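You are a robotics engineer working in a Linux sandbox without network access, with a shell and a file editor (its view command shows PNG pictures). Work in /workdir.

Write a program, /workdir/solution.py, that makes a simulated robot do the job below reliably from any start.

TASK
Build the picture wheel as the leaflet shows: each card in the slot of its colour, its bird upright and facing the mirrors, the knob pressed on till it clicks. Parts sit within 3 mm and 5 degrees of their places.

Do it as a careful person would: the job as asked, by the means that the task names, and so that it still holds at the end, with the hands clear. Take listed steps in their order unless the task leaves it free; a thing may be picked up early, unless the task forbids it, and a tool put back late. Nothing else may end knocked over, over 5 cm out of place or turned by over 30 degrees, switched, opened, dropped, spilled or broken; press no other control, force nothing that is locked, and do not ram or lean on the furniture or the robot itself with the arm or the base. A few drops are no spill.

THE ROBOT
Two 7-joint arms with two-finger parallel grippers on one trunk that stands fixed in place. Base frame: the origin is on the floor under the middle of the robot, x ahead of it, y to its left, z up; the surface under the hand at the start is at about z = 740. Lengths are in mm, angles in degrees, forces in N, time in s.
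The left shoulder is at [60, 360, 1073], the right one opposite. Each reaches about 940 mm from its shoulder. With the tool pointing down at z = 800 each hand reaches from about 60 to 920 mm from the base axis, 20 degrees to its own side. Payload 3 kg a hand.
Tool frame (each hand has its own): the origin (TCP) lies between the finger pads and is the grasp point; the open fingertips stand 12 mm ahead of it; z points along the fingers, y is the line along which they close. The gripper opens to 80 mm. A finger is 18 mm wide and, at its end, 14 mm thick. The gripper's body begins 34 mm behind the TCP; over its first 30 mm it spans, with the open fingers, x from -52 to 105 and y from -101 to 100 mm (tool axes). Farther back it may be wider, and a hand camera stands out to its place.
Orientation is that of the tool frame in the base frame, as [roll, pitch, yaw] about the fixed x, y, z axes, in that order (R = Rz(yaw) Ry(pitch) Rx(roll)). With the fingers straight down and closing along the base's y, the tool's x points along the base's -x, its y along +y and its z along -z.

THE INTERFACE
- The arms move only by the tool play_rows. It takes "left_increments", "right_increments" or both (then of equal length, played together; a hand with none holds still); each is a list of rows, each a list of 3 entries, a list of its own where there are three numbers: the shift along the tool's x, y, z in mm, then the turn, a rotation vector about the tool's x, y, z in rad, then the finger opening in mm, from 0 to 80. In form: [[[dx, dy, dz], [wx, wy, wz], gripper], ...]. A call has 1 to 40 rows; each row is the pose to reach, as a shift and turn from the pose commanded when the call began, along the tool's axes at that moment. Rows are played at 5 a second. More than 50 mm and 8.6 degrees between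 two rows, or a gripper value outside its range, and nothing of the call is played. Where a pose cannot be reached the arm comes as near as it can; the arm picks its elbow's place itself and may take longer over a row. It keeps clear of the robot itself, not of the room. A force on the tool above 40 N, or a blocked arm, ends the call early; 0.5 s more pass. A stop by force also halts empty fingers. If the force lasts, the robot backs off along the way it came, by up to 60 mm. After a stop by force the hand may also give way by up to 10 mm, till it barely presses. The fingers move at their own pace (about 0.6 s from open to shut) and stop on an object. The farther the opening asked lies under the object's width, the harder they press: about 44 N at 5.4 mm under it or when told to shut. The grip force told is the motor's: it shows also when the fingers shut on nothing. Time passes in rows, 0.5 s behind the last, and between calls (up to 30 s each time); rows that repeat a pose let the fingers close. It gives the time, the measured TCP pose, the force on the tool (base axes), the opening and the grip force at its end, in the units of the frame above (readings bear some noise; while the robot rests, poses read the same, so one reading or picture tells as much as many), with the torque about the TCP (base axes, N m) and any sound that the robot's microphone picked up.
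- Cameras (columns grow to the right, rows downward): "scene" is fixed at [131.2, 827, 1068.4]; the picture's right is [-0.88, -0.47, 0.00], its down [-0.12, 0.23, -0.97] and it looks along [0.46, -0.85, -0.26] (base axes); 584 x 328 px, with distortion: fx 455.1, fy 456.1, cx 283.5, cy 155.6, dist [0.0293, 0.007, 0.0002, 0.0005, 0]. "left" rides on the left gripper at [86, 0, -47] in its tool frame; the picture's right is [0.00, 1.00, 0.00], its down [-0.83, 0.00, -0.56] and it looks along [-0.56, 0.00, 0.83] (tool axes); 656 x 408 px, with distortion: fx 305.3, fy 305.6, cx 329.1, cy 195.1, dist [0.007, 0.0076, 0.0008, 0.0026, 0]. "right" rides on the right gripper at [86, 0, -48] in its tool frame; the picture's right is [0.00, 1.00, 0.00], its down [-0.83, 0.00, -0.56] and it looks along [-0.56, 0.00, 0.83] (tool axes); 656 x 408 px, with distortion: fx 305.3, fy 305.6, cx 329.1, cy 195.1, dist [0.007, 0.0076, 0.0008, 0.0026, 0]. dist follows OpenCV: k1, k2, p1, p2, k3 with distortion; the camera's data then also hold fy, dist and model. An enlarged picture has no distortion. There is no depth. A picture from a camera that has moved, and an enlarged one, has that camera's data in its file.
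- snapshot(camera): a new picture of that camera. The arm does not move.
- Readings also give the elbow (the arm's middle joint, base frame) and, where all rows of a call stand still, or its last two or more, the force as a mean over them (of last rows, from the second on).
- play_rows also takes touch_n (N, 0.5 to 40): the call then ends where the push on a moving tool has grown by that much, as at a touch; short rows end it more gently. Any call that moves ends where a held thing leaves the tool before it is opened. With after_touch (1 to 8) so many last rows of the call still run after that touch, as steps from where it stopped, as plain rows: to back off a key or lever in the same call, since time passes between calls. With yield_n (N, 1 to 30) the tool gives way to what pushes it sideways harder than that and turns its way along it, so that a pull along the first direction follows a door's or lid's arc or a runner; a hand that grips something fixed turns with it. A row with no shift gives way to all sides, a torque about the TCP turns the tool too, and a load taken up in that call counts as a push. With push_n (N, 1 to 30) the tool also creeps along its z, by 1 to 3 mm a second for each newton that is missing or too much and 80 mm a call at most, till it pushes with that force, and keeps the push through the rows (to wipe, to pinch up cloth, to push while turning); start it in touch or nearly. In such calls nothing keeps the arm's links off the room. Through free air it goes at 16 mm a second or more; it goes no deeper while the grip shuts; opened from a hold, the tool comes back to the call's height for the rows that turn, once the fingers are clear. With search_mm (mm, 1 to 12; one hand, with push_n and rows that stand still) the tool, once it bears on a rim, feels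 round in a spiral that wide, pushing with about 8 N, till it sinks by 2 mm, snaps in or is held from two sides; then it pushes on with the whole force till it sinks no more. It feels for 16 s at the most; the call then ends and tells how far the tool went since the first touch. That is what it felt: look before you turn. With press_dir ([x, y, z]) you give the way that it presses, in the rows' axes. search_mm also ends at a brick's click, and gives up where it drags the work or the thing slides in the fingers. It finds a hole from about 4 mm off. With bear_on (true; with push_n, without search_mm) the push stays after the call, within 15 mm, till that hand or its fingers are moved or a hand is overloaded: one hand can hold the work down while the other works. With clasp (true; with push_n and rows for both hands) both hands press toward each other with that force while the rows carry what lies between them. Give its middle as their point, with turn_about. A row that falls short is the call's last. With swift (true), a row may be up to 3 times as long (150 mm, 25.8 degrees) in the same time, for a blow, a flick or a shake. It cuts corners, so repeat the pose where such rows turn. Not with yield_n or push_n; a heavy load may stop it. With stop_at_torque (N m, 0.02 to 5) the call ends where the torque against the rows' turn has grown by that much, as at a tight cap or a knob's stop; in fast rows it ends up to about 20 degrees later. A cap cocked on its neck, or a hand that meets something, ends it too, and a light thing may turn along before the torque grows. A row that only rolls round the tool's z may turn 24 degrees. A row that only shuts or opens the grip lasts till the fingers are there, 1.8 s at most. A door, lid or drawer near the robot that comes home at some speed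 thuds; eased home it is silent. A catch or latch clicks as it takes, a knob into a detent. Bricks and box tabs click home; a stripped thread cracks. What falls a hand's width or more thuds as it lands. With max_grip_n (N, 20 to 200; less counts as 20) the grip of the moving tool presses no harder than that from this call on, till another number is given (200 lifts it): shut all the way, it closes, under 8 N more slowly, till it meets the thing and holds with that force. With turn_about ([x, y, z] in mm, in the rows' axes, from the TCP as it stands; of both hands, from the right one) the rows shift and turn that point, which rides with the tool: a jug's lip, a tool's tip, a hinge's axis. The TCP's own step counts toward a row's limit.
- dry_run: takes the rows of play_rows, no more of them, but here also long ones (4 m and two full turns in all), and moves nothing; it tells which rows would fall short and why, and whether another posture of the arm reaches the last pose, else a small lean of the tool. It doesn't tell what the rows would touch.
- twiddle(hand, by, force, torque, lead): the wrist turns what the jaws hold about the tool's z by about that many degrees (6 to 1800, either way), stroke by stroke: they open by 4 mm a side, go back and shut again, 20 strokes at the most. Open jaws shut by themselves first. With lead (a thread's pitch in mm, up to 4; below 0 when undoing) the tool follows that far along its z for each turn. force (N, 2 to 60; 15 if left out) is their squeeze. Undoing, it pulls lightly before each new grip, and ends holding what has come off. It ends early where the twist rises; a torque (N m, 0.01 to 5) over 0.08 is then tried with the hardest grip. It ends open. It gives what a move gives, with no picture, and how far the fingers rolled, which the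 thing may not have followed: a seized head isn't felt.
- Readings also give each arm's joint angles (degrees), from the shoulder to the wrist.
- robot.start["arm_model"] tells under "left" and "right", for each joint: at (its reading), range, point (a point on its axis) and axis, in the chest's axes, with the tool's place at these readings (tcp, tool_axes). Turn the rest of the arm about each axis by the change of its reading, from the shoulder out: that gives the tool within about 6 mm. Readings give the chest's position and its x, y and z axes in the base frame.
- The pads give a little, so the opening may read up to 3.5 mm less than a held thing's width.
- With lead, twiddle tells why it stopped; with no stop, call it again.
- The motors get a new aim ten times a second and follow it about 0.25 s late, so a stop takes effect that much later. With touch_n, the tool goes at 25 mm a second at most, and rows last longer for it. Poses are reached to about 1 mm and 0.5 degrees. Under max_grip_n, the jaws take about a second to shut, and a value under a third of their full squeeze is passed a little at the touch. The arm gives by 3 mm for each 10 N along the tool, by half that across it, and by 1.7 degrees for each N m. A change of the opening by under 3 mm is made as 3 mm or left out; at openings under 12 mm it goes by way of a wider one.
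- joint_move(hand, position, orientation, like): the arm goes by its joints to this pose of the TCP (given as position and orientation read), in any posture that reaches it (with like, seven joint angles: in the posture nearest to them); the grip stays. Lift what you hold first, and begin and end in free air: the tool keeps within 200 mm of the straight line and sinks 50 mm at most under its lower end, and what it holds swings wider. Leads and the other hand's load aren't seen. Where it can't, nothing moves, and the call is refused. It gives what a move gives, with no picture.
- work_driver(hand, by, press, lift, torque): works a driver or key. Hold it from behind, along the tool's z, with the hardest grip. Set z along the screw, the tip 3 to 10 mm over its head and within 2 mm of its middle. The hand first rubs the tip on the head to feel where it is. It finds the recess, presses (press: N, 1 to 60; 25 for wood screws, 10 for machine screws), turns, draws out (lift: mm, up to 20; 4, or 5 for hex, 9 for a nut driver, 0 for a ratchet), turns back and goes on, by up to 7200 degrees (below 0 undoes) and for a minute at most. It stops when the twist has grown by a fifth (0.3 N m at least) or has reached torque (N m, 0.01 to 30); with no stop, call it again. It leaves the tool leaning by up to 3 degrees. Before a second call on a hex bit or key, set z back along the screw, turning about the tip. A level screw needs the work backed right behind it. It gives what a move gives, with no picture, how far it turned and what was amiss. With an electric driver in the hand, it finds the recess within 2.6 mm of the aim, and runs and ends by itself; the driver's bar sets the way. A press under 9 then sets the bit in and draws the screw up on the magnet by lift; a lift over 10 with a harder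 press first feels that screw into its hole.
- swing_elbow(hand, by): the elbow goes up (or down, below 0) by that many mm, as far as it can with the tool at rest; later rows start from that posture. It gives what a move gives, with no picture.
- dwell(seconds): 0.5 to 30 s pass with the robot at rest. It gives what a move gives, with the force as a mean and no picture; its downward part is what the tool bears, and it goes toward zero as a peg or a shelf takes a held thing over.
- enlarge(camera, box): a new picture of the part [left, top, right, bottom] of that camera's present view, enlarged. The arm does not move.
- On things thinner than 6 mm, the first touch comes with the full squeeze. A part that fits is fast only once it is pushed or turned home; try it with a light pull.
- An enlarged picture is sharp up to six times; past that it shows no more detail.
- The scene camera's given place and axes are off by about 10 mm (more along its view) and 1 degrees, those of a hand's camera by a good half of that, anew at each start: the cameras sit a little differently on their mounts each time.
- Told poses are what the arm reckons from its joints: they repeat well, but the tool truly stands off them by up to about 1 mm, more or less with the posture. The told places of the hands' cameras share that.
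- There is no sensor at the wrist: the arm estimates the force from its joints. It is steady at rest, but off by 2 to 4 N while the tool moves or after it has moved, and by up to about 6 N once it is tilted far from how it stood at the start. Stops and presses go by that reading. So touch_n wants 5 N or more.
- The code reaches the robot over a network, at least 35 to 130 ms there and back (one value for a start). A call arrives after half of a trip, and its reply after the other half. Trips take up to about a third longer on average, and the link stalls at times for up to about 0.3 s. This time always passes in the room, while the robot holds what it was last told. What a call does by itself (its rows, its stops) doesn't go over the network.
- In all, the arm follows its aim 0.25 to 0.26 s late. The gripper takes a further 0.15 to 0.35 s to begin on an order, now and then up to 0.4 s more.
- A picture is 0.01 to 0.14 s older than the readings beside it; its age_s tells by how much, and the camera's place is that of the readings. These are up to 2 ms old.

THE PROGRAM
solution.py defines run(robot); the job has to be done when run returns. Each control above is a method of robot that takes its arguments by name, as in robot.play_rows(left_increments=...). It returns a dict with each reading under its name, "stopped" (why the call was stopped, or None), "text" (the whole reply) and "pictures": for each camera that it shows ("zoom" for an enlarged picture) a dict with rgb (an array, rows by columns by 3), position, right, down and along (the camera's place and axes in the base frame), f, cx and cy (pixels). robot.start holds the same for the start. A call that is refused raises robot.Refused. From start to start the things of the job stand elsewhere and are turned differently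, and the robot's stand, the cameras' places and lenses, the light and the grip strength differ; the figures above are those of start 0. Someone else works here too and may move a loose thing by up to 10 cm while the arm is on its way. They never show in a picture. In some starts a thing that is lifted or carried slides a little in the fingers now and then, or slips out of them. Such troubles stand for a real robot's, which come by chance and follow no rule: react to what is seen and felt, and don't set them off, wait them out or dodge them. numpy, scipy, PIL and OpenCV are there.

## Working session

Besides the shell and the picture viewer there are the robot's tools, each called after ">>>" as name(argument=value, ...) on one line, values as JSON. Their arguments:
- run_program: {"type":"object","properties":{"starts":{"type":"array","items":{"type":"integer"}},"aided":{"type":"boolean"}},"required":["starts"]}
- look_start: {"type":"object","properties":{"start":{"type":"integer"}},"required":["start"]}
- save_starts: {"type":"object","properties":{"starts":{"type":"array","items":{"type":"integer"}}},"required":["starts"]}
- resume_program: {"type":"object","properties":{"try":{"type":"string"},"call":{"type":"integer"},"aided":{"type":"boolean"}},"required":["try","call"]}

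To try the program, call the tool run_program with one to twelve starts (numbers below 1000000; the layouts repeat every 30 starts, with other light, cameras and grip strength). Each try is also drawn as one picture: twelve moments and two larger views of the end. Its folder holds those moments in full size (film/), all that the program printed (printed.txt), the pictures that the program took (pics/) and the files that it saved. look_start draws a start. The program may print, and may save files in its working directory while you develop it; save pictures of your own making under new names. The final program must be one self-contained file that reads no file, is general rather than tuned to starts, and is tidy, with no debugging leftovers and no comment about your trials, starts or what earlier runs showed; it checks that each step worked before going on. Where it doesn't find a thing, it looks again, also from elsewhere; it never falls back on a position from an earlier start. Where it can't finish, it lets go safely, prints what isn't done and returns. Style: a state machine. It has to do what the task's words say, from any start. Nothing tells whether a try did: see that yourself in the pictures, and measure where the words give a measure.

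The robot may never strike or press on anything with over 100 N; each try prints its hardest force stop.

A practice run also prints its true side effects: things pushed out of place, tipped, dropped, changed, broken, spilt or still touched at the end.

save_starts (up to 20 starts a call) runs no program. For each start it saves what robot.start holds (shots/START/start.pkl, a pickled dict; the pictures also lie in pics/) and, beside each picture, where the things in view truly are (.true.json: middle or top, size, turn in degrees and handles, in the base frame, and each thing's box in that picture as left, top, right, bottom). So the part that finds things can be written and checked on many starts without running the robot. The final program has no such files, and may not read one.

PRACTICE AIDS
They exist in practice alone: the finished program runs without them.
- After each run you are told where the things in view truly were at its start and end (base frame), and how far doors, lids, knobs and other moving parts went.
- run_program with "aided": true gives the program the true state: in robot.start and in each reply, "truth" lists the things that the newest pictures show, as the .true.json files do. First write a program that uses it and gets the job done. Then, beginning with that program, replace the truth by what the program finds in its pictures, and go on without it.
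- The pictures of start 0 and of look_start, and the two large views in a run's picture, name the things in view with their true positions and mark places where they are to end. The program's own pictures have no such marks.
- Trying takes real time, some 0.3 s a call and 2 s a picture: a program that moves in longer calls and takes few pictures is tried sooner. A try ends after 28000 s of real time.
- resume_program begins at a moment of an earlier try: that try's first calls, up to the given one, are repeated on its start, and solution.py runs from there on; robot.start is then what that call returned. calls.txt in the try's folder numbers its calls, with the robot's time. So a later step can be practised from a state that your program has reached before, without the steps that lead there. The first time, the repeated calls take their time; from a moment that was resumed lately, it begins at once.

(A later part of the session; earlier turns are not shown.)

```bash
cd /workdir && sed -n 1,300p src/h_job.py
```

```text
# ---------------------------------------------------------------- the job

ORDER = ("bearing", "platter", "drum") + COLOURS + ("knob",)
# For each part: the grasp point's height in its frame, its width there, the opening and the force.
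GRASPS = {"bearing": (8.5, 28, 42, 30), "platter": (25, 30, 46, 50), "drum": (46, 67, 80, 40), "knob": (7.0, 24, 38, 60),
          **dict.fromkeys(COLOURS, (50, 3, 16, 30))}
LOOKOUTS = ((640, 240), (520, 0), (450, 400), (760, 420), (760, 60), (400, 180))
KNOB_PITCHES = (-15, 0, 12, 25, 38)
HEADROOM, APPROACH = 133.0, 35.0
FIRST_SLOT = 67.5
MOST_TRIES = 8


class Job:
    """The state machine. Each state is a method that returns the next one, or None at the end."""

    def __init__(self, robot):
        readings = [robot.start]
        self.left, self.right = Hand(robot, "left", readings), Hand(robot, "right", readings)
        self.scene = Scene()
        self.name, self.hand, self.other = "foot", self.right, self.left
        self.tries = dict.fromkeys(("foot",) + ORDER, 0)
        self.calibrated = self.hole_seen = self.wheel_lost = self.on_wheel = False
        self.reviewed = set()
        self.views = []

    def run(self, state=None):
        state = state or self.survey
        while state is not None:
            try:
                state = state()
            except Trouble as trouble:
                print(f"{self.name}: {trouble}")
                self.tries[self.name] += 1
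                state = self.recover if self.tries[self.name] < MOST_TRIES else self.give_up
                if self.tries[self.name] > MOST_TRIES + 1:
                    state = self.report

    # ------------------------------------------------------------ getting about

    def partner(self, hand):
        return self.left if hand is self.right else self.right

    def room(self, hand, poses, partner=True):
        """How far the hand, at these poses, stays from the leaflet and the other hand."""
        tall = [self.partner(hand).body()] * partner + [self.scene.leaflet] * (self.scene.leaflet is not None)
        points = np.vstack([cloud(body.shapes, body.pose) for body in tall] + [np.zeros((1, 3))])
        shapes = hand.shapes()
        return min(clearance(shapes, at, points) for at in poses)

    def raised(self, hand, at):
        return shifted(at, Z * max(0.0, self.scene.table + HEADROOM - lowest(hand.shapes(), at)))

    def travel(self, hand, target, within=5.0):
        """Up, over all that stands on the table, and down again; the other hand makes way."""
        if gap(hand.tool, target) < 12 and twist(hand.tool, target) < 8:
            return hand.reach(target, within=within)
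        aloft = shifted(self.raised(hand, shifted(hand.tool, -Z * 50)), Z * 50)
        if hand.elbow_astray() and self.room(hand, [aloft]) > 35:
            hand.reach(aloft, within=20)
            hand.raise_elbow()
        start, end, partner = self.raised(hand, hand.tool), self.raised(hand, target), self.partner(hand)
        if hand.side * (end[1, 3] - partner.tool[1, 3]) < 120 or self.room(hand, [end]) < min(25, self.room(hand, [end], False)):
            self.park(partner)
        path = [start, end]
        for detour in (0, 60, 120, 200):
            via = self.raised(hand, shifted(hand.between(start, end, [0.5])[0], detour * np.array([-1, 0.3 * hand.side, 0.3])))
            path = [start, via, end]
            on_way = hand.between(start, via, (0.35, 0.7, 1)) + hand.between(via, end, (0.3, 0.65))
            if self.room(hand, on_way) > min(20, self.room(hand, [start, end]) - 2):
                break
        return hand.reach(*path, target, within=within)

    def park(self, hand):
        self.travel(hand, pose((450, 480 * hand.side, self.scene.table + 300), tool_axes(0)), within=40)

    def vantages(self, hand, point, yaws, distance=240, pitch=-3, thing=None):
        """Poses that look at a point from these yaws (mirrored for the left hand), past what hides the thing."""
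        poses = [self.raised(hand, hand.vantage(point, distance, -hand.side * yaw, pitch)) for yaw in yaws]
        poses = [at for at in poses if hand.strain(at) == 0] or sorted(poses, key=hand.strain)
        poses = [at for at in poses if self.room(hand, [at]) > 30] or [at for at in poses if self.room(hand, [at], False) > 15]
        if not poses:
            raise Trouble("there is no room to look")
        bodies = self.scene.bodies(but=thing) if thing else []
        return [at for at in poses if unhidden((at @ hand.eye)[:3, 3], point[None], bodies)[0]] or poses

    def look_from(self, hand, at, point, radius):
        self.travel(hand, at, within=30)
        return hand.look(point, radius, [self.partner(hand).body()])

    def watch(self, point, radius, yaw=90):
        """A side view of the wheel by the free hand."""
        post = self.other.vantage(carry(self.scene.at["foot"], Z * TIP_HEIGHT), 330, -yaw * self.other.side, 40)
        if gap(self.other.tool, post) > 20:
            self.travel(self.other, post, within=30)
        return self.other.look(point, radius, [self.hand.body()])

    # ------------------------------------------------------------ finding things

    def measure(self, hand, name, rough):
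        """Looks at a thing from two sides and notes its pose; tells whether it is there."""
        point = middle_of(name, rough)
        yaws = (-5, 55, 120, -45, 180) if name in COLOURS else (0, 75, 130, -45, 180)
        extent = EXTENT["platter" if name == "foot" and "platter" in self.scene.built else name]
        poses = self.vantages(hand, point, yaws, 240 + 40 * (extent > 60), thing=name)
        self.views = [self.look_from(hand, at, point, extent + 14) for at in poses[:2]]
        bodies = self.scene.lies(name, rough[:3, 3])
        bodies.append(Body(bodies[0].shapes, rough, bodies[0].slack))
        body = self.scene.recognise(self.views, name, bodies, 12)
        if body.quality > GOOD:
            self.scene.at[name] = body.pose
        return body.quality > GOOD

    def overlook(self, hand, point):
        return self.look_from(hand, self.vantages(hand, point, (0, 40, 90, 140), 440, -12)[0], None, None)

    def find(self, hand, name):
        """Measures a thing where it was seen last, or else looks all over the table for it."""
        last = self.scene.at.get(name)
        if last is not None and self.measure(hand, name, last):
            return
        points = [np.array([x, y * hand.side, self.scene.table]) for x, y in LOOKOUTS]
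        for point in ([] if last is None else [last[:3, 3] * (1, 1, 0) + Z * self.scene.table]) + points:
            for body in self.scene.sightings(self.overlook(hand, point), name)[:2]:
                if self.measure(hand, name, body.pose):
                    return
        raise Trouble(f"the {name} is nowhere to be seen")

    def note_cards(self, view):
        """Notes the cards that a wide view shows, so that the hand keeps clear of them."""
        for colour in COLOURS:
            if colour not in self.scene.built:
                seen = self.scene.sightings(view, colour)
                if seen and seen[0].quality > GOOD:
                    self.scene.at[colour] = seen[0].pose

    # ------------------------------------------------------------ states: getting to know the table

    def survey(self):
        scene = self.scene
        overviews = {}
        for hand in (self.left, self.right):
            hand.mount.reset()
            overviews[hand] = self.overlook(hand, np.array([640, 240 * hand.side, scene.table]))
        scene.leaflet = find_leaflet(overviews.values(), scene.table)
        scene.at.pop("foot", None)
        seen = [body for view in overviews.values() for body in scene.sightings(view, "foot")]
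        if seen:
            scene.at["foot"] = max(seen, key=lambda body: body.quality).pose
        self.calibrate(self.right)
        reference = scene.at["foot"]
        self.calibrate(self.left)
        if gap(reference, scene.at["foot"]) > 5:
            raise Trouble("the two hands do not see the foot in the same place")
        self.left.mount.offset = reference[:3, 3] - scene.at["foot"][:3, 3]
        scene.at["foot"], scene.table = reference, reference[2, 3]
        scene.leaflet = find_leaflet(overviews.values(), scene.table)
        for hand, name in ((self.left, "platter"), (self.left, "bearing"), (self.right, "drum"), (self.right, "knob")):
            for body in scene.sightings(overviews[hand], name)[:1]:
                scene.at[name] = body.pose
        self.note_cards(overviews[self.right])
        self.calibrated = True
        return self.next_step

    def calibrate(self, hand):
        """Finds how the camera sits on the hand, from views of the foot from all round."""
        self.park(self.partner(hand))
        if "foot" not in self.scene.at:
            self.find(hand, "foot")
        point = middle_of("foot", self.scene.at["foot"])
        views = []
        for yaw, pitch, distance in ((-45, 0, 270), (0, -15, 270), (50, 20, 280), (90, 40, 330), (135, -5, 260), (190, -20, 270)):
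            at = self.raised(hand, hand.vantage(point, distance, -hand.side * yaw, pitch))
            if self.room(hand, [at]) > 25 and hand.strain(at) < 10:
                views.append(self.look_from(hand, at, point, EXTENT["foot"] + 15))
        foot = Body(MODELS["foot"], self.scene.at["foot"], (15, 15, 6, 0.1, 0.1, 0))
        for reach in (30, 4, 1.5):
            fit(views, [foot], reach, self.scene.bodies(but="foot"), loose=0.3, calibrate=hand.mount)
        if foot.quality < 0.75 or len(views) < 4:
            raise Trouble(f"the {hand.name} camera could not be calibrated")
        self.scene.at["foot"] = foot.pose

    def next_step(self):
        scene = self.scene
        undone = [name for name in ORDER if name not in scene.built]
        stage = undone[0] if undone else "end"
        if stage in ("knob", "end") and stage not in self.reviewed:
            self.reviewed.add(stage)
            return self.review
        if not undone:
            return self.finish
        self.name = stage
        self.hand, self.other = (self.left, self.right) if stage in ("bearing", "platter") else (self.right, self.left)
        if self.other.side * (self.other.tool[1, 3] - scene.at["foot"][1, 3]) < 200:
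            self.park(self.other)
        if self.on_wheel:
            return self.check
        if stage in COLOURS and abs(wrap(bearing_of(-scene.seat(stage)[:3, 0]))) > 100:
            return self.turn_wheel
        return self.locate

    # ------------------------------------------------------------ states: taking a part

    def locate(self):
        scene, name = self.scene, self.name
        if name == "drum":
            cards = [scene.at[colour][:3, 3] for colour in COLOURS if colour in scene.at]
            if 0 < len(cards) < len(COLOURS):
                point = np.median(cards, axis=0)
                self.note_cards(self.look_from(self.hand, self.vantages(self.hand, point, (0, 30), 340)[0], point, 150))
        self.find(self.hand, name)
        if name == "knob":
            self.seek_hole()
        return self.grasp

    def note_hole(self, view, centre):
        """Turns the knob's pose to where a view shows its hole, if it does."""
        way, plainness = find_hole(view, centre)
        if plainness > 0.4:
            self.scene.at["knob"], self.hole_seen = pose(centre, align(-Z, way)), True
        return plainness > 0.4

    def seek_hole(self):
        centre = self.scene.at["knob"][:3, 3]
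        if any(self.note_hole(view, centre) for view in self.views) or self.hole_seen:
            return
        for at in self.vantages(self.hand, centre, (190, 110, 30, -50), 260, 18, "knob"):
            view = self.look_from(self.hand, at, centre, EXTENT["knob"])
            ball = fit([view], [Body(MODELS["knob"], pose(centre), (1, 1, 1, 0, 0, 0))], 3)
            if self.note_hole(view, ball.place):
                return

    def grasps(self):
        """Poses of the tool on the part, each with how poorly it serves the step that follows."""
        name, hand, at = self.name, self.hand, self.scene.at[self.name]
        height = GRASPS[name][0]
        if name == "knob":
            for yaw in range(-50, 215, 10):
                for pitch in KNOB_PITCHES:
                    axes = tool_axes(yaw, pitch)
                    if self.hole_seen:
                        cost = min(angle(tool_axes(0, down) @ axes.T @ at[:3, 2], Z) for down in KNOB_PITCHES) / 6
                        cost += angle(-axes[:, 2], at[:3, 2]) / 5 if angle(at[:3, 2], Z) < 40 else 0
                    else:
                        cost = abs(pitch) / 5 + abs(wrap(yaw - 90 * self.tries[name], 180)) / 20
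                    yield pose(at[:3, 3], axes) @ pose(-Z * height), cost
            return
        for yaw in (-90, 90) if name in COLOURS else range(0, 360, 5 if name == "bearing" else 45):
            grasp = pose(Z * height, tool_axes(yaw))
            seat = self.scene.seat(name) if name != "platter" else pose(self.scene.seat(name)[:3, 3], turn(Z, FIRST_SLOT))
            awkward = name in COLOURS + ("platter",) and abs(hand.roll(seat @ grasp)) > 130
            yield at @ grasp, 30.0 * awkward

    def best_grasp(self):
        name, hand, scene = self.name, self.hand, self.scene
        _, width, opening, _ = GRASPS[name]
        shapes, points = fingers(opening) + PALM, scene.obstacles(but=name)
        nadir = None
        if name in ("bearing", "knob"):
            centre = scene.at[name][:3, 3]
            nadir = self.look_from(hand, self.vantages(hand, centre, (75, 120, 10), 240, -30)[0], centre, 45)
        best, least = None, np.inf
        for tool, cost in self.grasps():
            cost += abs(hand.roll(tool)) / 100 + 2 * hand.strain(tool)
            cost += 10 * max(0, scene.table + 1.0 - lowest(shapes[:4], tool))
            cost += 2 * max(0, scene.table + 19 - lowest(PALM, tool))
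            if cost < least and nadir is not None:
                cost += 150 * clutter(nadir, tool, width / 2 + 3, opening / 2 + 16, (scene.table + BOARD, scene.table + 16))
            if cost < least:
                cost += 3 * max(0, 8 - min(clearance(shapes, tool @ pose(-Z * up), points) for up in (0, APPROACH)))
            if cost < least:
                best, least = tool, cost
        return best

    def grasp(self):
        name, hand, scene = self.name, self.hand, self.scene
        _, width, opening, force = GRASPS[name]
        if name == "bearing" and scene.at[name][2, 2] < 0:
            scene.at[name] = scene.at[name] @ pose(axes=turn(X, 180))
        hold = inverse(self.best_grasp()) @ scene.at[name]
        hand.opening = float(opening)
        self.travel(hand, scene.at[name] @ inverse(hold) @ pose(-Z * APPROACH))
        view = hand.look(middle_of(name, scene.at[name]), EXTENT[name] + 6)
        slack = (2, 0.2, 0.2, 0.2, 0.5, 0.5) if name in COLOURS else (2, 2, 0.5) + (0.5 * (name != "knob"),) * 3
        part = fit([view], [Body(scene.shapes(name), scene.at[name], slack)], 4, scene.bodies(but=name))
        if part.quality < 0.8 * GOOD or gap(part.pose, scene.at[name]) > 3:
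            raise Trouble(f"the {name} is not where it was")
        tool = part.pose @ inverse(hold)
        hand.settle(tool @ pose(-Z * (APPROACH - 10)), within=0.7)
        if hand.lower(tool) > 2.5:
            raise Trouble(f"the fingers met something on their way to the {name}")
        hand.grip(0, force)
        if not max(1.0, width - 5) < hand.width < width + 2.5:
            raise Trouble(f"the fingers did not close on the {name}")
        hand.part, hand.hold, hand.hold_width = name, hold, hand.width
        del scene.at[name]
        hand.move(shifted(hand.tool, Z * 25), step=8)
        return self.inspect_knob if name == "knob" else self.aim
```

```bash
cd /workdir && sed -n 300,600p src/h_job.py
```

```text
    # ------------------------------------------------------------ states: a part in the hand

    def refit_load(self, views, wheel=None):
        """Measures how the part lies in the fingers, and the wheel with it; tells how far either moved."""
        name, hand, scene = self.name, self.hand, self.scene
        slack = (0.7, 4, 4, 8, 0.7, 0.7) if name in COLOURS else (4, 4, 4, 0, 0, 0) if name == "knob" else (3, 3, 4, 3, 3, 1.5)
        part = Body(MODELS[name], hand.load, slack)
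        among = scene.bodies(but="foot") if wheel is not None else scene.bodies()
        for reach in (6, 1.5):
            fit(views, [part] + [wheel] * (wheel is not None), reach, among, loose=[0.1] + [1.0] * (len(views) - 1), rounds=5)
        if part.quality < GOOD:
            raise Trouble(f"the {name} does not lie in the fingers as it should")
        moved = gap(part.pose, hand.load)
        hand.hold = inverse(hand.tool) @ part.pose
        if wheel is not None:
            self.wheel_lost = wheel.quality < GOOD
            if self.wheel_lost:
                raise Trouble("the wheel is not where it was")
            moved = max(moved, gap(wheel.pose, scene.at["foot"]))
            scene.at["foot"] = wheel.pose
        return moved

    def tilt_to_mount(self):
        """How far the tool has to lean to bring the knob's hole straight down."""
        return angle(self.hand.hold[:3, 2], -Z)

    def inspect_knob(self):
        hand = self.hand
        if self.hole_seen and self.tilt_to_mount() > 45:
            return self.set_down
        self.hole_seen = False
        show = carry(self.scene.at["foot"], Z * 215) - Y * 40
        for pitch in (65, 0):
            self.travel(hand, pose(show, tool_axes(90, pitch)))
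            views = [hand.look(hand.load[:3, 3], EXTENT["knob"] + 4), self.watch(hand.load[:3, 3], EXTENT["knob"] + 4)]
            self.refit_load(views)
            if any(self.note_hole(view, hand.load[:3, 3]) for view in views[::-1]):
                hand.hold = inverse(hand.tool) @ self.scene.at.pop("knob")
                return self.aim if self.tilt_to_mount() < 25 else self.set_down
        self.tries["knob"] += 1
        return self.set_down

    def free_spot(self, radius):
        """A place on the bare table with nothing round it."""
        hand, scene = self.hand, self.scene
        point = scene.at["foot"][:3, 3] + Y * hand.side * 230
        view = self.overlook(hand, point)
        bare, _, places = from_above(view, stain("table", view.rgb), scene.table, 3.0)
        space = 3.0 * cv2.distanceTransform((cv2.blur(bare, (3, 3)) > 0.7).astype(np.uint8), cv2.DIST_L2, 5)
        score = np.minimum(space, radius) - 0.03 * np.linalg.norm(places - point, axis=-1)
        score -= np.maximum(0, 200 - hand.side * (places[..., 1] - scene.at["foot"][1, 3])) + np.maximum(0, np.abs(places[..., 0] - 540) - 170)
        return places[np.unravel_index(np.argmax(score), score.shape)]

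    def set_down(self):
        """Puts the part on the bare table, the knob with its hole as far down as the hand can turn it."""
        name, hand, scene = self.name, self.hand, self.scene
        spot = self.free_spot(EXTENT[name] + 50)
        if name == "knob":
            axes = [tool_axes(90, pitch) for pitch in KNOB_PITCHES]
            axes = min(axes, key=lambda each: angle(each @ hand.hold[:3, 2], Z)) if self.hole_seen else axes[1]
        else:
            axes = align(hand.load[:3, 2], Z) @ hand.tool[:3, :3]
        tool = pose(spot - axes @ hand.hold[:3, 3], axes)
        tool = shifted(tool, Z * (scene.table - lowest(hand.shapes(), tool)))
        self.travel(hand, shifted(tool, Z * 15))
        hand.lower(shifted(tool, -Z * 1.0), touch=6, step=2.5)
        scene.at[name] = hand.load
        self.let_go()
        return self.locate

    def let_go(self):
        hand = self.hand
        hand.release(hand.width + 13)
        hand.move(hand.tool @ pose(-Z * APPROACH), step=12)

    # ------------------------------------------------------------ states: putting a part on

    def mounting_pose(self):
        """The tool's pose that has the part at its seat."""
        name, hand, seat = self.name, self.hand, self.scene.seat(self.name)
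        if name in COLOURS:
            return seat @ inverse(hand.hold)
        if name == "platter":
            yaws = [(FIRST_SLOT + 45 * k, 15 * abs(k)) for k in range(-4, 4)]
        else:
            yaws = [(bearing_of(seat[:3, 0]) + yaw, 0) for yaw in range(0, 360, 45 if name == "drum" else 5)]
        tools = [(pose(seat[:3, 3], turn(Z, yaw)) @ inverse(hand.hold), cost) for yaw, cost in yaws]
        return min(tools, key=lambda each: each[1] + 0.05 * abs(wrap(yaw_of(each[0]))) + 9 * hand.strain(each[0]))[0]

    def entry(self):
        """How far above its seat the part begins to go on."""
        return SLOT_DEPTH if self.name in COLOURS else TIP_HEIGHT + UNDERSIDE.get(self.name, 0) - SEAT[self.name]

    def aim(self):
        """Holds the part over its place, and measures both together with the two cameras."""
        name, hand, scene = self.name, self.hand, self.scene
        for _ in range(3):
            self.travel(hand, self.raised(hand, shifted(self.mounting_pose(), Z * (self.entry() + 8))))
            middle = middle_of(name, hand.load)
            if name in COLOURS:
                point, radius = (middle + scene.seat(name)[:3, 3]) / 2 + Z * 10, 80
            else:
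                point, radius = carry(scene.at["foot"], Z * (95 if name == "platter" else 120)), 100 if name == "platter" else 70
            views = [hand.look(middle if name == "platter" else point, radius if name in COLOURS else EXTENT[name] + 25), self.watch(point, radius)]
            if name == "platter":
                views.append(self.watch(point, radius, 140 if scene.at["foot"][0, 3] < 520 else 45))
            if self.refit_load(views, scene.wheel(1.2)) < 4:
                return self.insert
        raise Trouble(f"the {name} does not keep still over its place")

    def insert(self):
        name, hand, scene = self.name, self.hand, self.scene
        seated = self.mounting_pose()
        hover = shifted(seated, Z * (self.entry() + 3))
        floor = carry(scene.at["foot"], Z * (TIP_HEIGHT - 29))[2]
        goal = shifted(seated, Z * (-0.7 if name in COLOURS else max(0.0, floor - seated[2, 3])))
        self.on_wheel = True
        if gap(hand.tool, hover) > 15 and hand.lower(shifted(hover, Z * 5), step=5) > 3:
            raise Trouble(f"something is in the way of the {name}")
        hand.settle(hover)
        hand.clicked = False
        allowed = 4.5 if name == "knob" else 3.5
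        if hand.lower(goal, step=2 if name in COLOURS else 3) > allowed and (name not in COLOURS or self.tries[name] > 0):
            hand.feel_in(9)
        if hand.tool[2, 3] - goal[2, 3] > allowed:
            hand.move(shifted(hover, Z * 8), step=3)
            raise Trouble(f"the {name} did not go in")
        self.let_go()
        return self.press if name == "knob" and not hand.clicked else self.check

    def press(self):
        """Presses the knob home with the tips of the shut fingers."""
        hand = self.hand
        top = pose(carry(self.scene.seat("knob"), Z * 24), tool_axes(yaw_of(hand.tool)))
        self.travel(hand, shifted(top, Z * 25))
        hand.grip(1, 20)
        hand.settle(shifted(top, Z * 8), within=0.7)
        hand.lower(top, step=2)
        for force in (14, 22, 30):
            if not hand.clicked:
                hand.stay(10, push_n=force)
        if not hand.clicked:
            hand.move(shifted(hand.tool, -Z * 12), step=1, touch_n=7)
        hand.move(shifted(top, Z * 25), step=8)
        return self.check

    def check(self):
        name, hand, scene = self.name, self.hand, self.scene
        point = middle_of(name, scene.seat(name))
        yaw = bearing_of(-scene.seat(name)[:3, 0]) if name in COLOURS else 0
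        yaws = sorted((yaw + 45, yaw - 45, yaw + 135, yaw - 135), key=lambda each: abs(wrap(each - 70)) > 100) if name in COLOURS else (0, 50, 130)
        radius = EXTENT[name] + (25 if name != "platter" else 8)
        views = [self.look_from(hand, self.vantages(hand, point, yaws, 240, 5)[0], point, radius), self.watch(point, radius)]
        scene.at.pop(name, None)
        part = scene.seated_fit(views, name)
        self.on_wheel = False
        if name == "knob" and part.quality > GOOD and not hand.clicked:
            self.tries[name] += 1
            proud = gap(part.pose, scene.seat(name)) > 1.2
            if self.tries[name] < MOST_TRIES and (proud or self.tries[name] < 3):
                return self.press
        if not scene.is_seated(name, part):
            if part.quality < GOOD:
                raise Trouble(f"the {name} is not on the wheel")
            print(f"{name}: it does not sit right")
            self.tries[name] += 1
            scene.at[name] = part.pose
            return self.give_up if self.tries[name] >= MOST_TRIES else self.press if name == "knob" else self.grasp
        if name == "platter":
            scene.at["foot"] = pose(scene.at["foot"][:3, 3], turn(Z, bearing_of(part.pose[:3, 0])))
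        scene.set_built(scene.built + [name])
        return self.next_step

    # ------------------------------------------------------------ states: the wheel as a whole

    def twist_drum(self, by, back):
        """Takes the drum by its collar, turns it, and turns it back by a little."""
        hand = self.right
        collar = pose(carry(self.scene.at["foot"], Z * (SEAT["drum"] + 66)), tool_axes(80 - by / 2))
        hand.opening = 40.0
        self.travel(hand, shifted(collar, Z * 25))
        hand.settle(shifted(collar, Z * 20), within=0.7)
        if hand.lower(collar) > 2.5:
            raise Trouble("the fingers met something on their way to the drum's collar")
        hand.grip(0, 20)
        start = hand.tool
        hand.move(*[pose(start[:3, 3], turn(Z, each) @ start[:3, :3]) for each in (by / 2, by, by - back)], rest=1)
        self.let_go()

    def turn_wheel(self):
        """Brings the next slot round to where the hand can serve it and the three after it."""
        scene = self.scene
        self.find(self.right, "foot")
        by = wrap(FIRST_SLOT - bearing_of(-scene.seat(self.name)[:3, 0]) - 10) + 10
        self.twist_drum(by + 4 * np.sign(by), 4 * np.sign(by))
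        scene.at["foot"] = scene.at["foot"] @ pose(axes=turn(Z, by))
        self.find(self.right, "foot")
        return self.next_step

    def straighten(self, colour):
        """Sets a card that leans in its slot upright, by a pinch at its top."""
        hand = self.right
        tool = min((self.scene.seat(colour) @ pose(Z * 55, tool_axes(yaw)) for yaw in (90, -90)), key=lambda at: abs(hand.roll(at)))
        hand.opening = 22.0
        self.travel(hand, shifted(tool, Z * 20))
        hand.settle(shifted(tool, Z * 14))
        if hand.lower(tool, step=3) > 2.5:
            raise Trouble(f"the fingers met something on their way to the {colour} card")
        hand.grip(0, 20)
        self.let_go()

    def review(self):
        """Looks over all that is built; what is amiss is put right or done again."""
        scene = self.scene
        point = carry(scene.at["foot"], Z * 75)
        views = [self.look_from(self.right, at, point, 95) for at in self.vantages(self.right, point, (170, 80, -10, 35, 125), 280, 0)[:3]]
        views.append(self.watch(point, 85))
        self.wheel_lost = fit(views, [scene.wheel(1.5)], 4, scene.bodies(but="foot"), loose=0.6).quality < GOOD
        if self.wheel_lost:
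            self.reviewed.clear()
            raise Trouble("the wheel is not where it was")
        mends = []
        for name in [each for each in scene.built if each not in ("bearing", "platter")]:
            part = scene.seated_fit(views, name)
            skew = wrap(bearing_of(part.pose[:3, 0]) - bearing_of(scene.seat(name)[:3, 0]), 45)
            if not scene.is_seated(name, part):
                print(f"{name}: it is no longer in its place")
                scene.set_built([each for each in scene.built if each != name])
                self.on_wheel = True
                self.tries[name] += 1
                self.reviewed.clear()
                return self.next_step if self.tries[name] < MOST_TRIES else self.give_up
            if name in COLOURS and angle(part.pose[:3, 2], Z) > 3:
                mends.append((name, self.straighten, (name,)))
            elif name == "drum" and abs(skew) > 2.2 and "knob" not in scene.built:
                mends.append((name, self.twist_drum, (-skew, 0)))
        mends = [mend for mend in mends if self.tries[mend[0]] < MOST_TRIES - 2]
        for name, mend, arguments in mends:
            self.tries[name] += 1
            mend(*arguments)
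        return self.review if mends else self.next_step

    # ------------------------------------------------------------ states: when it goes wrong, and the end

    def recover(self):
        hand, scene = self.hand, self.scene
        if not self.calibrated:
            return self.survey
        if not hand.part and hand.opening == 0:
            if self.name not in scene.at and self.name not in scene.built:
                scene.at[self.name] = pose(hand.tool[:3, 3] * (1, 1, 0) + Z * (scene.table + BOARD))
                self.on_wheel = np.linalg.norm((hand.tool - scene.at["foot"])[:2, 3]) < 110
            self.let_go()
        if self.wheel_lost:
            self.park(hand)
            self.find(self.other, "foot")
            self.wheel_lost = False
        if hand.part:
            return self.inspect_knob if hand.part == "knob" else self.aim
        return self.next_step

    def give_up(self):
        if self.hand.part:
            self.set_down()
        return self.finish

    def finish(self):
        for hand in (self.right, self.left):
            self.park(hand)
        return self.report

    def report(self):
        undone = [name for name in ORDER if name not in self.scene.built]
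        print("Not done: " + ", ".join(undone) if undone else "The picture wheel is built.")


def run(robot):
    Job(robot).run()
```

```bash
cd /workdir && cat src/d_fit.py src/e_find.py
```

```text
# ---------------------------------------------------------------- fitting outlines to pictures

EDGE_DOUBT = 0.0006  # blur and glare make an outline look wider or narrower by about this angle (rad)


class Mount:
    """Where a camera sits on its hand, and how that hand's readings lie in the common frame."""

    def __init__(self, picture, tcp):
        self.told = camera_axes(picture).T @ (np.asarray(picture["position"]) - tcp)
        self.reset()

    def reset(self):
        self.place, self.axes, self.offset = self.told, np.eye(3), np.zeros(3)


def camera_axes(picture):
    left, _, right = np.linalg.svd(np.column_stack([picture[k] for k in ("right", "down", "along")]))
    return left @ right


class View:
    """An undistorted picture with its camera; hidden lists the bodies known to stand in the way."""

    def __init__(self, picture, tcp, mount, hidden=()):
        self.rgb = cv2.GaussianBlur(np.asarray(picture["rgb"], np.float32), (0, 0), 0.6)
        self.f, self.middle = picture["f"], np.array([picture["cx"], picture["cy"]])
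        self.told, self.tcp, self.mount, self.hidden = camera_axes(picture), np.asarray(tcp, float), mount, list(hidden)
        self.size = np.array(self.rgb.shape[1::-1])
        self.error = np.zeros(6)

    @property
    def place(self):
        return self.tcp + self.mount.offset + self.told @ self.mount.place + self.error[:3]

    @property
    def axes(self):
        return Rotation.from_rotvec(self.error[3:]).as_matrix() @ self.told @ self.mount.axes

    def project(self, points):
        local = (np.asarray(points, float) - self.place) @ self.axes
        return self.middle + self.f * local[..., :2] / np.maximum(local[..., 2:], 1.0)

    def rays(self, pixels):
        flat = (np.asarray(pixels, float) - self.middle) / self.f
        return np.concatenate([flat, np.ones_like(flat[..., :1])], -1) @ self.axes.T

    def on_level(self, pixels, z):
        rays = self.rays(pixels)
        return self.place + rays * (z - self.place[2]) / np.minimum(rays[..., 2:], -1e-3)

    def scale(self, point):
        """Pixels to the millimetre at a point."""
        return self.f / max((point - self.place) @ self.axes[:, 2], 20.0)

    def shows(self, pixels, margin=3):
        return np.all((pixels >= margin) & (pixels <= self.size - 1 - margin), axis=-1)

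    def colours(self, pixels):
        grid = np.asarray(pixels, np.float32)
        rows = grid.reshape(grid.shape[0], -1, 2)
        found = cv2.remap(self.rgb, rows, None, cv2.INTER_LINEAR, borderMode=cv2.BORDER_REPLICATE)
        return found.reshape(grid.shape[:-1] + (3,))


class Body:
    """Shapes at a pose. slack says how far that may be off: mm along and degrees about its axes."""

    def __init__(self, shapes, at, slack=(0,) * 6):
        self.shapes, self.pose, self.slack = shapes, np.array(at, float), np.array(slack, float)
        self.quality, self.support = 0.0, 0

    @property
    def place(self):
        return self.pose[:3, 3]


def unhidden(eye, points, bodies, but=None):
    """Which points an eye sees past the solids of these bodies."""
    seen = np.ones(len(points), bool)
    lengths = np.linalg.norm(points - eye, axis=1)
    reach = 1 - 0.8 / lengths
    for body in bodies:
        back = inverse(body.pose)
        start = carry(back, eye)
        rays = carry(back, points) - start
        centres = np.array([shape.centre for shape in body.shapes]) - start
        misses = np.sum(centres ** 2, axis=1) - np.max((rays @ centres.T / lengths[:, None]) ** 2, axis=0, initial=0)
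        for shape, miss in zip(body.shapes, misses):
            if shape is but or shape.planes is None or miss > shape.radius ** 2:
                continue
            rate = rays @ shape.planes[:, :3].T
            cut = -(shape.planes[:, :3] @ start + shape.planes[:, 3]) / np.where(np.abs(rate) < 1e-9, 1e-9, rate)
            enter = np.where(rate < -1e-9, cut, 0.0).max(axis=1)
            leave = np.where(rate >= -1e-9, cut, np.inf).min(axis=1)
            seen &= ~((enter < leave) & (enter < reach))
    return seen


def outline(view, body, others):
    """Samples of a body's visible outline: for each shape its points, pixels and outward normals."""
    eye, found = view.place, []
    for shape in body.shapes:
        if shape.mark is None:
            continue
        points = carry(body.pose, shape.points)
        if ((points - eye) @ view.axes[:, 2]).min() < 15:
            continue
        if shape.facing is not None and angle(body.pose[:3, :3] @ shape.facing, eye - points[0]) > 80:
            continue
        pixels = view.project(points)
        first = cv2.convexHull(pixels.astype(np.float32), returnPoints=False)[:, 0]
        second = np.roll(first, -1)
        sides = pixels[second] - pixels[first]
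        lengths = np.linalg.norm(sides, axis=1) + 1e-9
        count = int(np.clip(lengths.sum() / 5, 20, 120))
        cuts = np.maximum(np.round(lengths / lengths.sum() * count), lengths > 2.5).astype(int)
        if cuts.sum() < 16:
            cuts = np.maximum(cuts, 1)
        side = np.repeat(np.arange(len(first)), cuts)
        share = np.concatenate([(np.arange(n) + 0.5) / n for n in cuts if n])[:, None]
        samples = points[first[side]] * (1 - share) + points[second[side]] * share
        normals = sides[side][:, ::-1] * (1, -1) / lengths[side, None]
        spots = view.project(samples)
        normals *= np.sign(np.sum(normals * (spots - pixels.mean(axis=0)), axis=1))[:, None]
        keep = view.shows(spots)
        keep[keep] = unhidden(eye, samples[keep], [body] + others + view.hidden, but=shape)
        if keep.any():
            found.append((shape, samples[keep], spots[keep], normals[keep]))
    return found


def edge_profiles(view, mark, spots, normals, reach):
    """Along each normal, from -reach to reach: how well the colours on both sides fit, and the slope."""
    steps = np.arange(-reach - 3, reach + 4)
    grid = spots[:, None] + normals[:, None] * steps[None, :, None]
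    aside = 1.3 * normals[:, None, ::-1] * (1, -1)
    colours = (view.colours(grid) + view.colours(grid + aside) + view.colours(grid - aside)) / 3
    if mark == "any":
        contrast = 4 * np.linalg.norm(logs(colours[:, :-4]) - logs(colours[:, 4:]), axis=2)
    else:
        level = cue(mark, colours)
        contrast = level[:, :-4] - level[:, 4:]
    slope = np.linalg.norm(colours[:, 1:-3] - colours[:, 3:-1], axis=2)
    return np.clip(contrast, 0, 1) * view.shows(grid[:, 2:-2], 1), slope


def best_shift(view, samples, reach):
    """The shift in the picture, up to reach pixels, that lays an outline best on its edges."""
    levels = []
    for shape, _, spots, normals in samples:
        contrast, slope = edge_profiles(view, shape.mark, spots, normals, reach)
        levels.append(contrast * slope / (slope + 6))
    level = np.vstack(levels).astype(np.float32)
    normals = np.vstack([s[3] for s in samples])
    width = 2 * max(1, reach // 16) + 1
    level = cv2.blur(cv2.dilate(level, np.ones((1, width), np.uint8)), (width, 1))
    steps = np.linspace(-reach, reach, min(2 * reach + 1, 41))
    shifts = np.array([(u, v) for u in steps for v in steps if u * u + v * v <= reach * reach])
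    index = np.round(normals @ shifts.T).astype(int) + reach + 1
    score = np.take_along_axis(level, index, axis=1).mean(axis=0)
    return shifts[np.argmax(score - 0.03 * np.sum(shifts ** 2, axis=1) / reach ** 2)]


def match_edges(view, samples, window, shift=(0, 0)):
    """For each sample the distance to the best edge within the window, and that edge's worth."""
    offsets, worths = [], []
    for shape, _, spots, normals in samples:
        lead = normals @ np.asarray(shift, float)
        contrast, slope = edge_profiles(view, shape.mark, spots + normals * lead[:, None], normals, window)
        before, here, after = slope[:, :-2], slope[:, 1:-1], slope[:, 2:]
        worth = contrast[:, 1:-1] * here / (here + 6) * ((here >= before) & (here > after))
        steps = np.arange(-window, window + 1)
        best = np.argmax(worth * np.exp(-0.8 * (steps / window) ** 2), axis=1)
        rows = np.arange(len(best))
        bend = (2 * here - before - after)[rows, best]
        fine = np.clip(0.5 * (after - before)[rows, best] / np.maximum(bend, 1e-3), -0.5, 0.5)
        offsets.append(lead + steps[best] + fine)
        worths.append(worth[rows, best])
    return np.concatenate(offsets), np.concatenate(worths)


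def fit(views, bodies, reach=5.0, among=(), loose=0.15, calibrate=None, rounds=6):
    """Moves the bodies, within their slack, till their outlines lie on the edges in all views.

    reach is how far to search at first (mm), among what else may hide them, loose how far each view's
    place may be off (one number, or one for each view). With calibrate, that mount is adjusted too.
    Each body gets its quality, the share of its outline that lies on an edge, and its support, the
    number of such samples.
    """
    for view in views:
        view.error = np.zeros(6)
    degree = np.radians(1)
    spread = [body.slack * ((1,) * 3 + (degree,) * 3) for body in bodies]
    spread += [np.repeat((each, 0.04 * degree), 3) for each in np.broadcast_to(loose, len(views))]
    spread += [np.repeat((8.0, 1.2 * degree), 3) * (calibrate is not None)]
    moves = 6 * len(spread)
    spread += [[EDGE_DOUBT * view.f for view in views]] * len(bodies)
    spread = np.concatenate(spread) + 1e-7
    total = np.zeros(len(spread))
    for step in range(rounds + 1):
        jacobians, offsets, weights, bounds = [], [], [], []
        for b, body in enumerate(bodies):
            hits = counted = 0
            for v, view in enumerate(views):
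                samples = outline(view, body, [other for other in (*bodies, *among) if other is not body])
                if not samples:
                    continue
                scale = view.scale(body.place)
                window = int(max(3, round(np.clip(0.5 * reach * scale, 4, 14) * 0.6 ** step)))
                shift = best_shift(view, samples, int(np.clip(reach * scale, 4, 90))) if step == 0 else (0, 0)
                offset, worth = match_edges(view, samples, window, shift)
                hits += np.sum((worth > 0.15) & (np.abs(offset) < max(1.3, 0.2 * scale)))
                counted += len(offset)
                points, spots, normals = (np.vstack([s[k] for s in samples]) for k in (1, 2, 3))
                depth = (points - view.place) @ view.axes[:, 2]
                outward = np.sum(normals * (spots - view.middle), axis=1)
                pull = np.column_stack([view.f * normals, -outward]) @ view.axes.T / depth[:, None]
                swing = np.cross(points - view.place, pull)
                jacobian = np.zeros((len(points), len(spread)))
                jacobian[:, 6 * b:6 * b + 3] = pull @ body.pose[:3, :3]
                jacobian[:, 6 * b + 3:6 * b + 6] = np.cross(points - body.place, pull) @ body.pose[:3, :3]
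                column = 6 * (len(bodies) + v)
                jacobian[:, column:column + 6] = -np.hstack([pull, swing])
                jacobian[:, moves - 6:moves] = -np.hstack([pull @ view.told, swing @ view.axes])
                jacobian[:, moves + b * len(views) + v] = 1
                jacobians.append(jacobian)
                offsets.append(offset)
                weights.append(np.where(worth > 0.1, worth, 0) * min(1.0, 80 / len(offset)) * 2)
                bounds.append(np.full(len(offset), max(0.7, 0.25 * window, 0.08 * scale)))
            body.quality, body.support = hits / max(counted, 12), int(hits)
        if step == rounds or not jacobians:
            return bodies[0]
        jacobian = np.vstack(jacobians) * spread
        offset, weight, bound = np.concatenate(offsets), np.concatenate(weights), np.concatenate(bounds)
        robust = np.ones(len(offset)) if step == 0 else 1 / (1 + (offset / (3 * bound)) ** 2)
        for _ in range(5):
            weighted = jacobian.T * (weight * robust)
            change = np.linalg.solve(weighted @ jacobian + np.eye(len(spread)), weighted @ offset - total)
            robust = 1 / (1 + ((offset - jacobian @ change) / (2 * bound)) ** 2) ** 2
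        total[:moves] += change[:moves]
        change = (change * spread)[:moves].reshape(-1, 6)
        for body, move in zip(bodies, change):
            body.pose = body.pose @ pose(move[:3], Rotation.from_rotvec(move[3:]).as_matrix())
        for view, move in zip(views, change[len(bodies):]):
            view.error += move
        if calibrate is not None:
            calibrate.place = calibrate.place + change[-1, :3]
            calibrate.axes = calibrate.axes @ Rotation.from_rotvec(change[-1, 3:]).as_matrix()


# ---------------------------------------------------------------- finding things in one picture

WORKSPACE = ((230.0, 960.0), (-620.0, 620.0))
GOOD = 0.5


def stain(name, rgb):
    """How much each pixel, from 0 to 1, has the colour of the named thing."""
    if name in COLOURS:
        return cue(name, rgb)
    log = logs(rgb)
    warm, blue, light = log[..., 0] - log[..., 1], log[..., 2] - log[..., 1], rgb.max(axis=-1)
    table = (warm < 0.02) & (warm > -0.42) & (blue < 0.1) & (blue > -0.42)
    usual = np.median(light[table]) if table.mean() > 0.03 else 120.0
    brass = (blue < -0.8) & (warm > 0.15) & (warm < 0.75)
    if name == "table":
        found = table
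    elif name == "paper":
        found = (np.abs(warm - 0.04) < 0.1) & (np.abs(blue + 0.02) < 0.12) & (light > 1.2 * usual)
    elif name == "foot":
        found = (warm > 0.3) & (warm < 0.85) & (blue > -0.85) & (blue < -0.15) & (light < 1.6 * usual)
    elif name == "bearing":
        found = brass
    elif name == "knob":
        found = (warm > 0.8) & (blue > -0.6) & (blue < 0.15)
    else:
        found = (light < 1.15 * usual) & (warm > -0.02) & (warm < 0.4) & (blue > -0.28) & (blue < 0.3)
        found |= brass & (name == "drum")
    return found.astype(np.float32)


def from_above(view, picture, z, cell):
    """A one-channel picture laid onto a level: the map, where it is known, and its cells' places."""
    xs, ys = (np.arange(low, high, cell) for low, high in WORKSPACE)
    places = np.stack([*np.meshgrid(xs, ys, indexing="ij"), np.full((len(xs), len(ys)), z)], axis=-1)
    pixels = view.project(places).astype(np.float32)
    known = view.shows(pixels, 0) & ((places - view.place) @ view.axes[:, 2] > 20)
    return cv2.remap(picture, pixels, None, cv2.INTER_LINEAR) * known, known, places


def disc_filter(radius):
    steps = np.arange(-int(radius) - 1, int(radius) + 2)
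    kernel = (np.hypot(*np.meshgrid(steps, steps)) <= radius).astype(np.float32)
    return kernel / kernel.sum()


def spots_of(view, name, z, radius, count):
    """Places on a level where a round patch of the thing's colour stands out, the best first."""
    cell = max(1.5, radius / 12)
    picture = stain(name, view.rgb)
    if name in COLOURS:
        picture = cv2.GaussianBlur(picture, (0, 0), 1.5)
    laid, _, places = from_above(view, picture, z, cell)
    inner, outer = (cv2.filter2D(laid, -1, disc_filter(radius * k / cell)) for k in (1, 1.4))
    score = inner - (1.96 * outer - inner) / 0.96
    found = []
    while len(found) < count and score.max() > (0.012 if name in COLOURS else 0.15):
        row, column = np.unravel_index(np.argmax(score), score.shape)
        found.append(places[row, column])
        cv2.circle(score, (int(column), int(row)), int(1.3 * radius / cell), 0.0, -1)
    return found


def colour_share(view, name, points, hidden):
    """The mean colour cue at those of the points that can be seen, and how many those are."""
    seen = view.shows(view.project(points)) & unhidden(view.place, points, hidden + view.hidden)
    if not seen.any():
        return 0.0, 0
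    return float(cue(name, view.colours(view.project(points[seen]))).mean()), int(seen.sum())


def red_first(views, platter, hidden):
    """Turns a platter's pose by eighths till its slots have their colours; tells how well they do."""
    rim = box((-5.5, 5.5), np.linspace(-20, 20, 6), (SLOT_DEPTH,))
    votes, seen = np.zeros((8, 8)), np.zeros(8)
    for view in views:
        for k, slot in enumerate(SLOTS):
            points = carry(platter.pose @ slot, rim)
            points = points[view.shows(view.project(points)) & unhidden(view.place, points, hidden + view.hidden)]
            if len(points):
                rgb = view.colours(view.project(points))
                votes[k] += [cue(colour, rgb).sum() for colour in COLOURS]
                seen[k] += len(points)
    scores = [np.trace(np.roll(votes, -k, axis=0)) for k in range(8)]
    platter.pose = platter.pose @ pose(axes=turn(Z, -45 * int(np.argmax(scores))))
    return max(scores) / max(seen.sum(), 12)


def find_leaflet(views, table):
    """A wedge that holds the standing leaflet, from the near edge of its paper; None if unseen."""
    points = []
    for view in views:
        paper = cv2.morphologyEx(stain("paper", view.rgb), cv2.MORPH_OPEN, np.ones((3, 3), np.uint8))
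        laid, _, places = from_above(view, paper, table, 3.0)
        green = from_above(view, stain("table", view.rgb), table, 3.0)[0]
        before = cv2.blur(green, (1, 5), anchor=(0, 4))
        edge = (np.roll(laid, -2, axis=0) > 0.5) & (before > 0.7)
        edge[-2:] = False
        points.append(places[edge])
    points = np.vstack(points)[:, :2]
    best, most = None, 40
    for heading in np.arange(-40, 40.1, 1.0):
        depth = points @ toward(heading)[:2]
        counts, bounds = np.histogram(depth, np.arange(300, 1100, 4.0))
        counts = np.convolve(counts, np.ones(2), "valid")
        if counts.max() > most:
            best, most = (heading, bounds[np.argmax(counts) + 1]), counts.max()
    if best is None:
        return None
    local = points @ turn(Z, best[0])[:2, :2]
    low, high = np.percentile(local[np.abs(local[:, 0] - best[1]) < 6, 1], (1, 99))
    spare = max(10.0, 420 - (high - low))
    ends = (low - spare, high + spare)
    wedge = np.vstack([box((0, 200), ends, (0,)), box((170, 200), ends, (268,))])
    return Body([Shape(wedge)], pose(toward(best[0]) * best[1] + Z * table, turn(Z, best[0])))


def clutter(view, tool, inner, outer, levels):
    """How many sharp edges (boards, pegs, holders) the picture shows where the fingers will sweep."""
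    side = [(x, s * y, 12.0) for s in (1, -1) for x in np.linspace(-10.5, 10.5, 15) for y in np.arange(inner, outer, 1.2)]
    points = carry(tool, side)
    pixels = np.vstack([view.project(points * (1, 1, 0) + Z * z) for z in levels])
    step = max(1.5, 0.5 * view.scale(tool[:3, 3]))
    around = logs(view.colours(pixels[:, None] + np.array([(1, 0), (-1, 0), (0, 1), (0, -1)]) * step))
    slope = np.hypot(*(np.abs(around[:, k] - around[:, k + 1]).max(axis=1) for k in (0, 2)))
    return float(np.mean(slope > 0.2))


def find_hole(view, centre):
    """The direction in which the knob's hole opens and how plainly it shows in this view."""
    eye = unit(view.place - centre)
    ways = sphere(1.0, 900)
    ways = ways[ways @ eye > np.cos(np.radians(66))]
    for spacing in (None, 2.5, 1.0):
        if spacing is not None:
            steps = np.radians(spacing) * np.arange(-3, 4)
            ways = (box(steps, steps, (1,)) / np.sqrt(1 + np.add.outer(steps ** 2, steps ** 2).reshape(-1, 1))) @ align(Z, best).T
        across = np.cross(ways, unit(np.cross(eye, (0.3, 0.5, 0.8))))
        across /= np.linalg.norm(across, axis=1, keepdims=True)
        frames = np.stack([across, np.cross(ways, across), ways], axis=1)
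        levels = []
        for radius, height in ((1.4, 10.0), (2.7, 10.0), (5.6, 10.6)):
            points = centre + ring(radius, height, 16) @ frames
            seen = unhidden(view.place, points.reshape(-1, 3), view.hidden).reshape(-1, 16)
            seen &= (points - centre) @ eye > 2
            levels.append(np.where(seen, logs(view.colours(view.project(points)))[..., 0], np.nan))
        step = np.minimum(levels[2] - np.fmax(levels[0], levels[1]), 1.0)
        usable = np.isfinite(step).sum(axis=1) >= 11
        ranked = np.sort(np.where(np.isfinite(step), step, 0.3), axis=1)
        score = np.where(usable, 0.6 * ranked[:, :6].mean(axis=1) + 0.4 * ranked.mean(axis=1), -1)
        best = ways[np.argmax(score)]
    return best, float(score.max())
```

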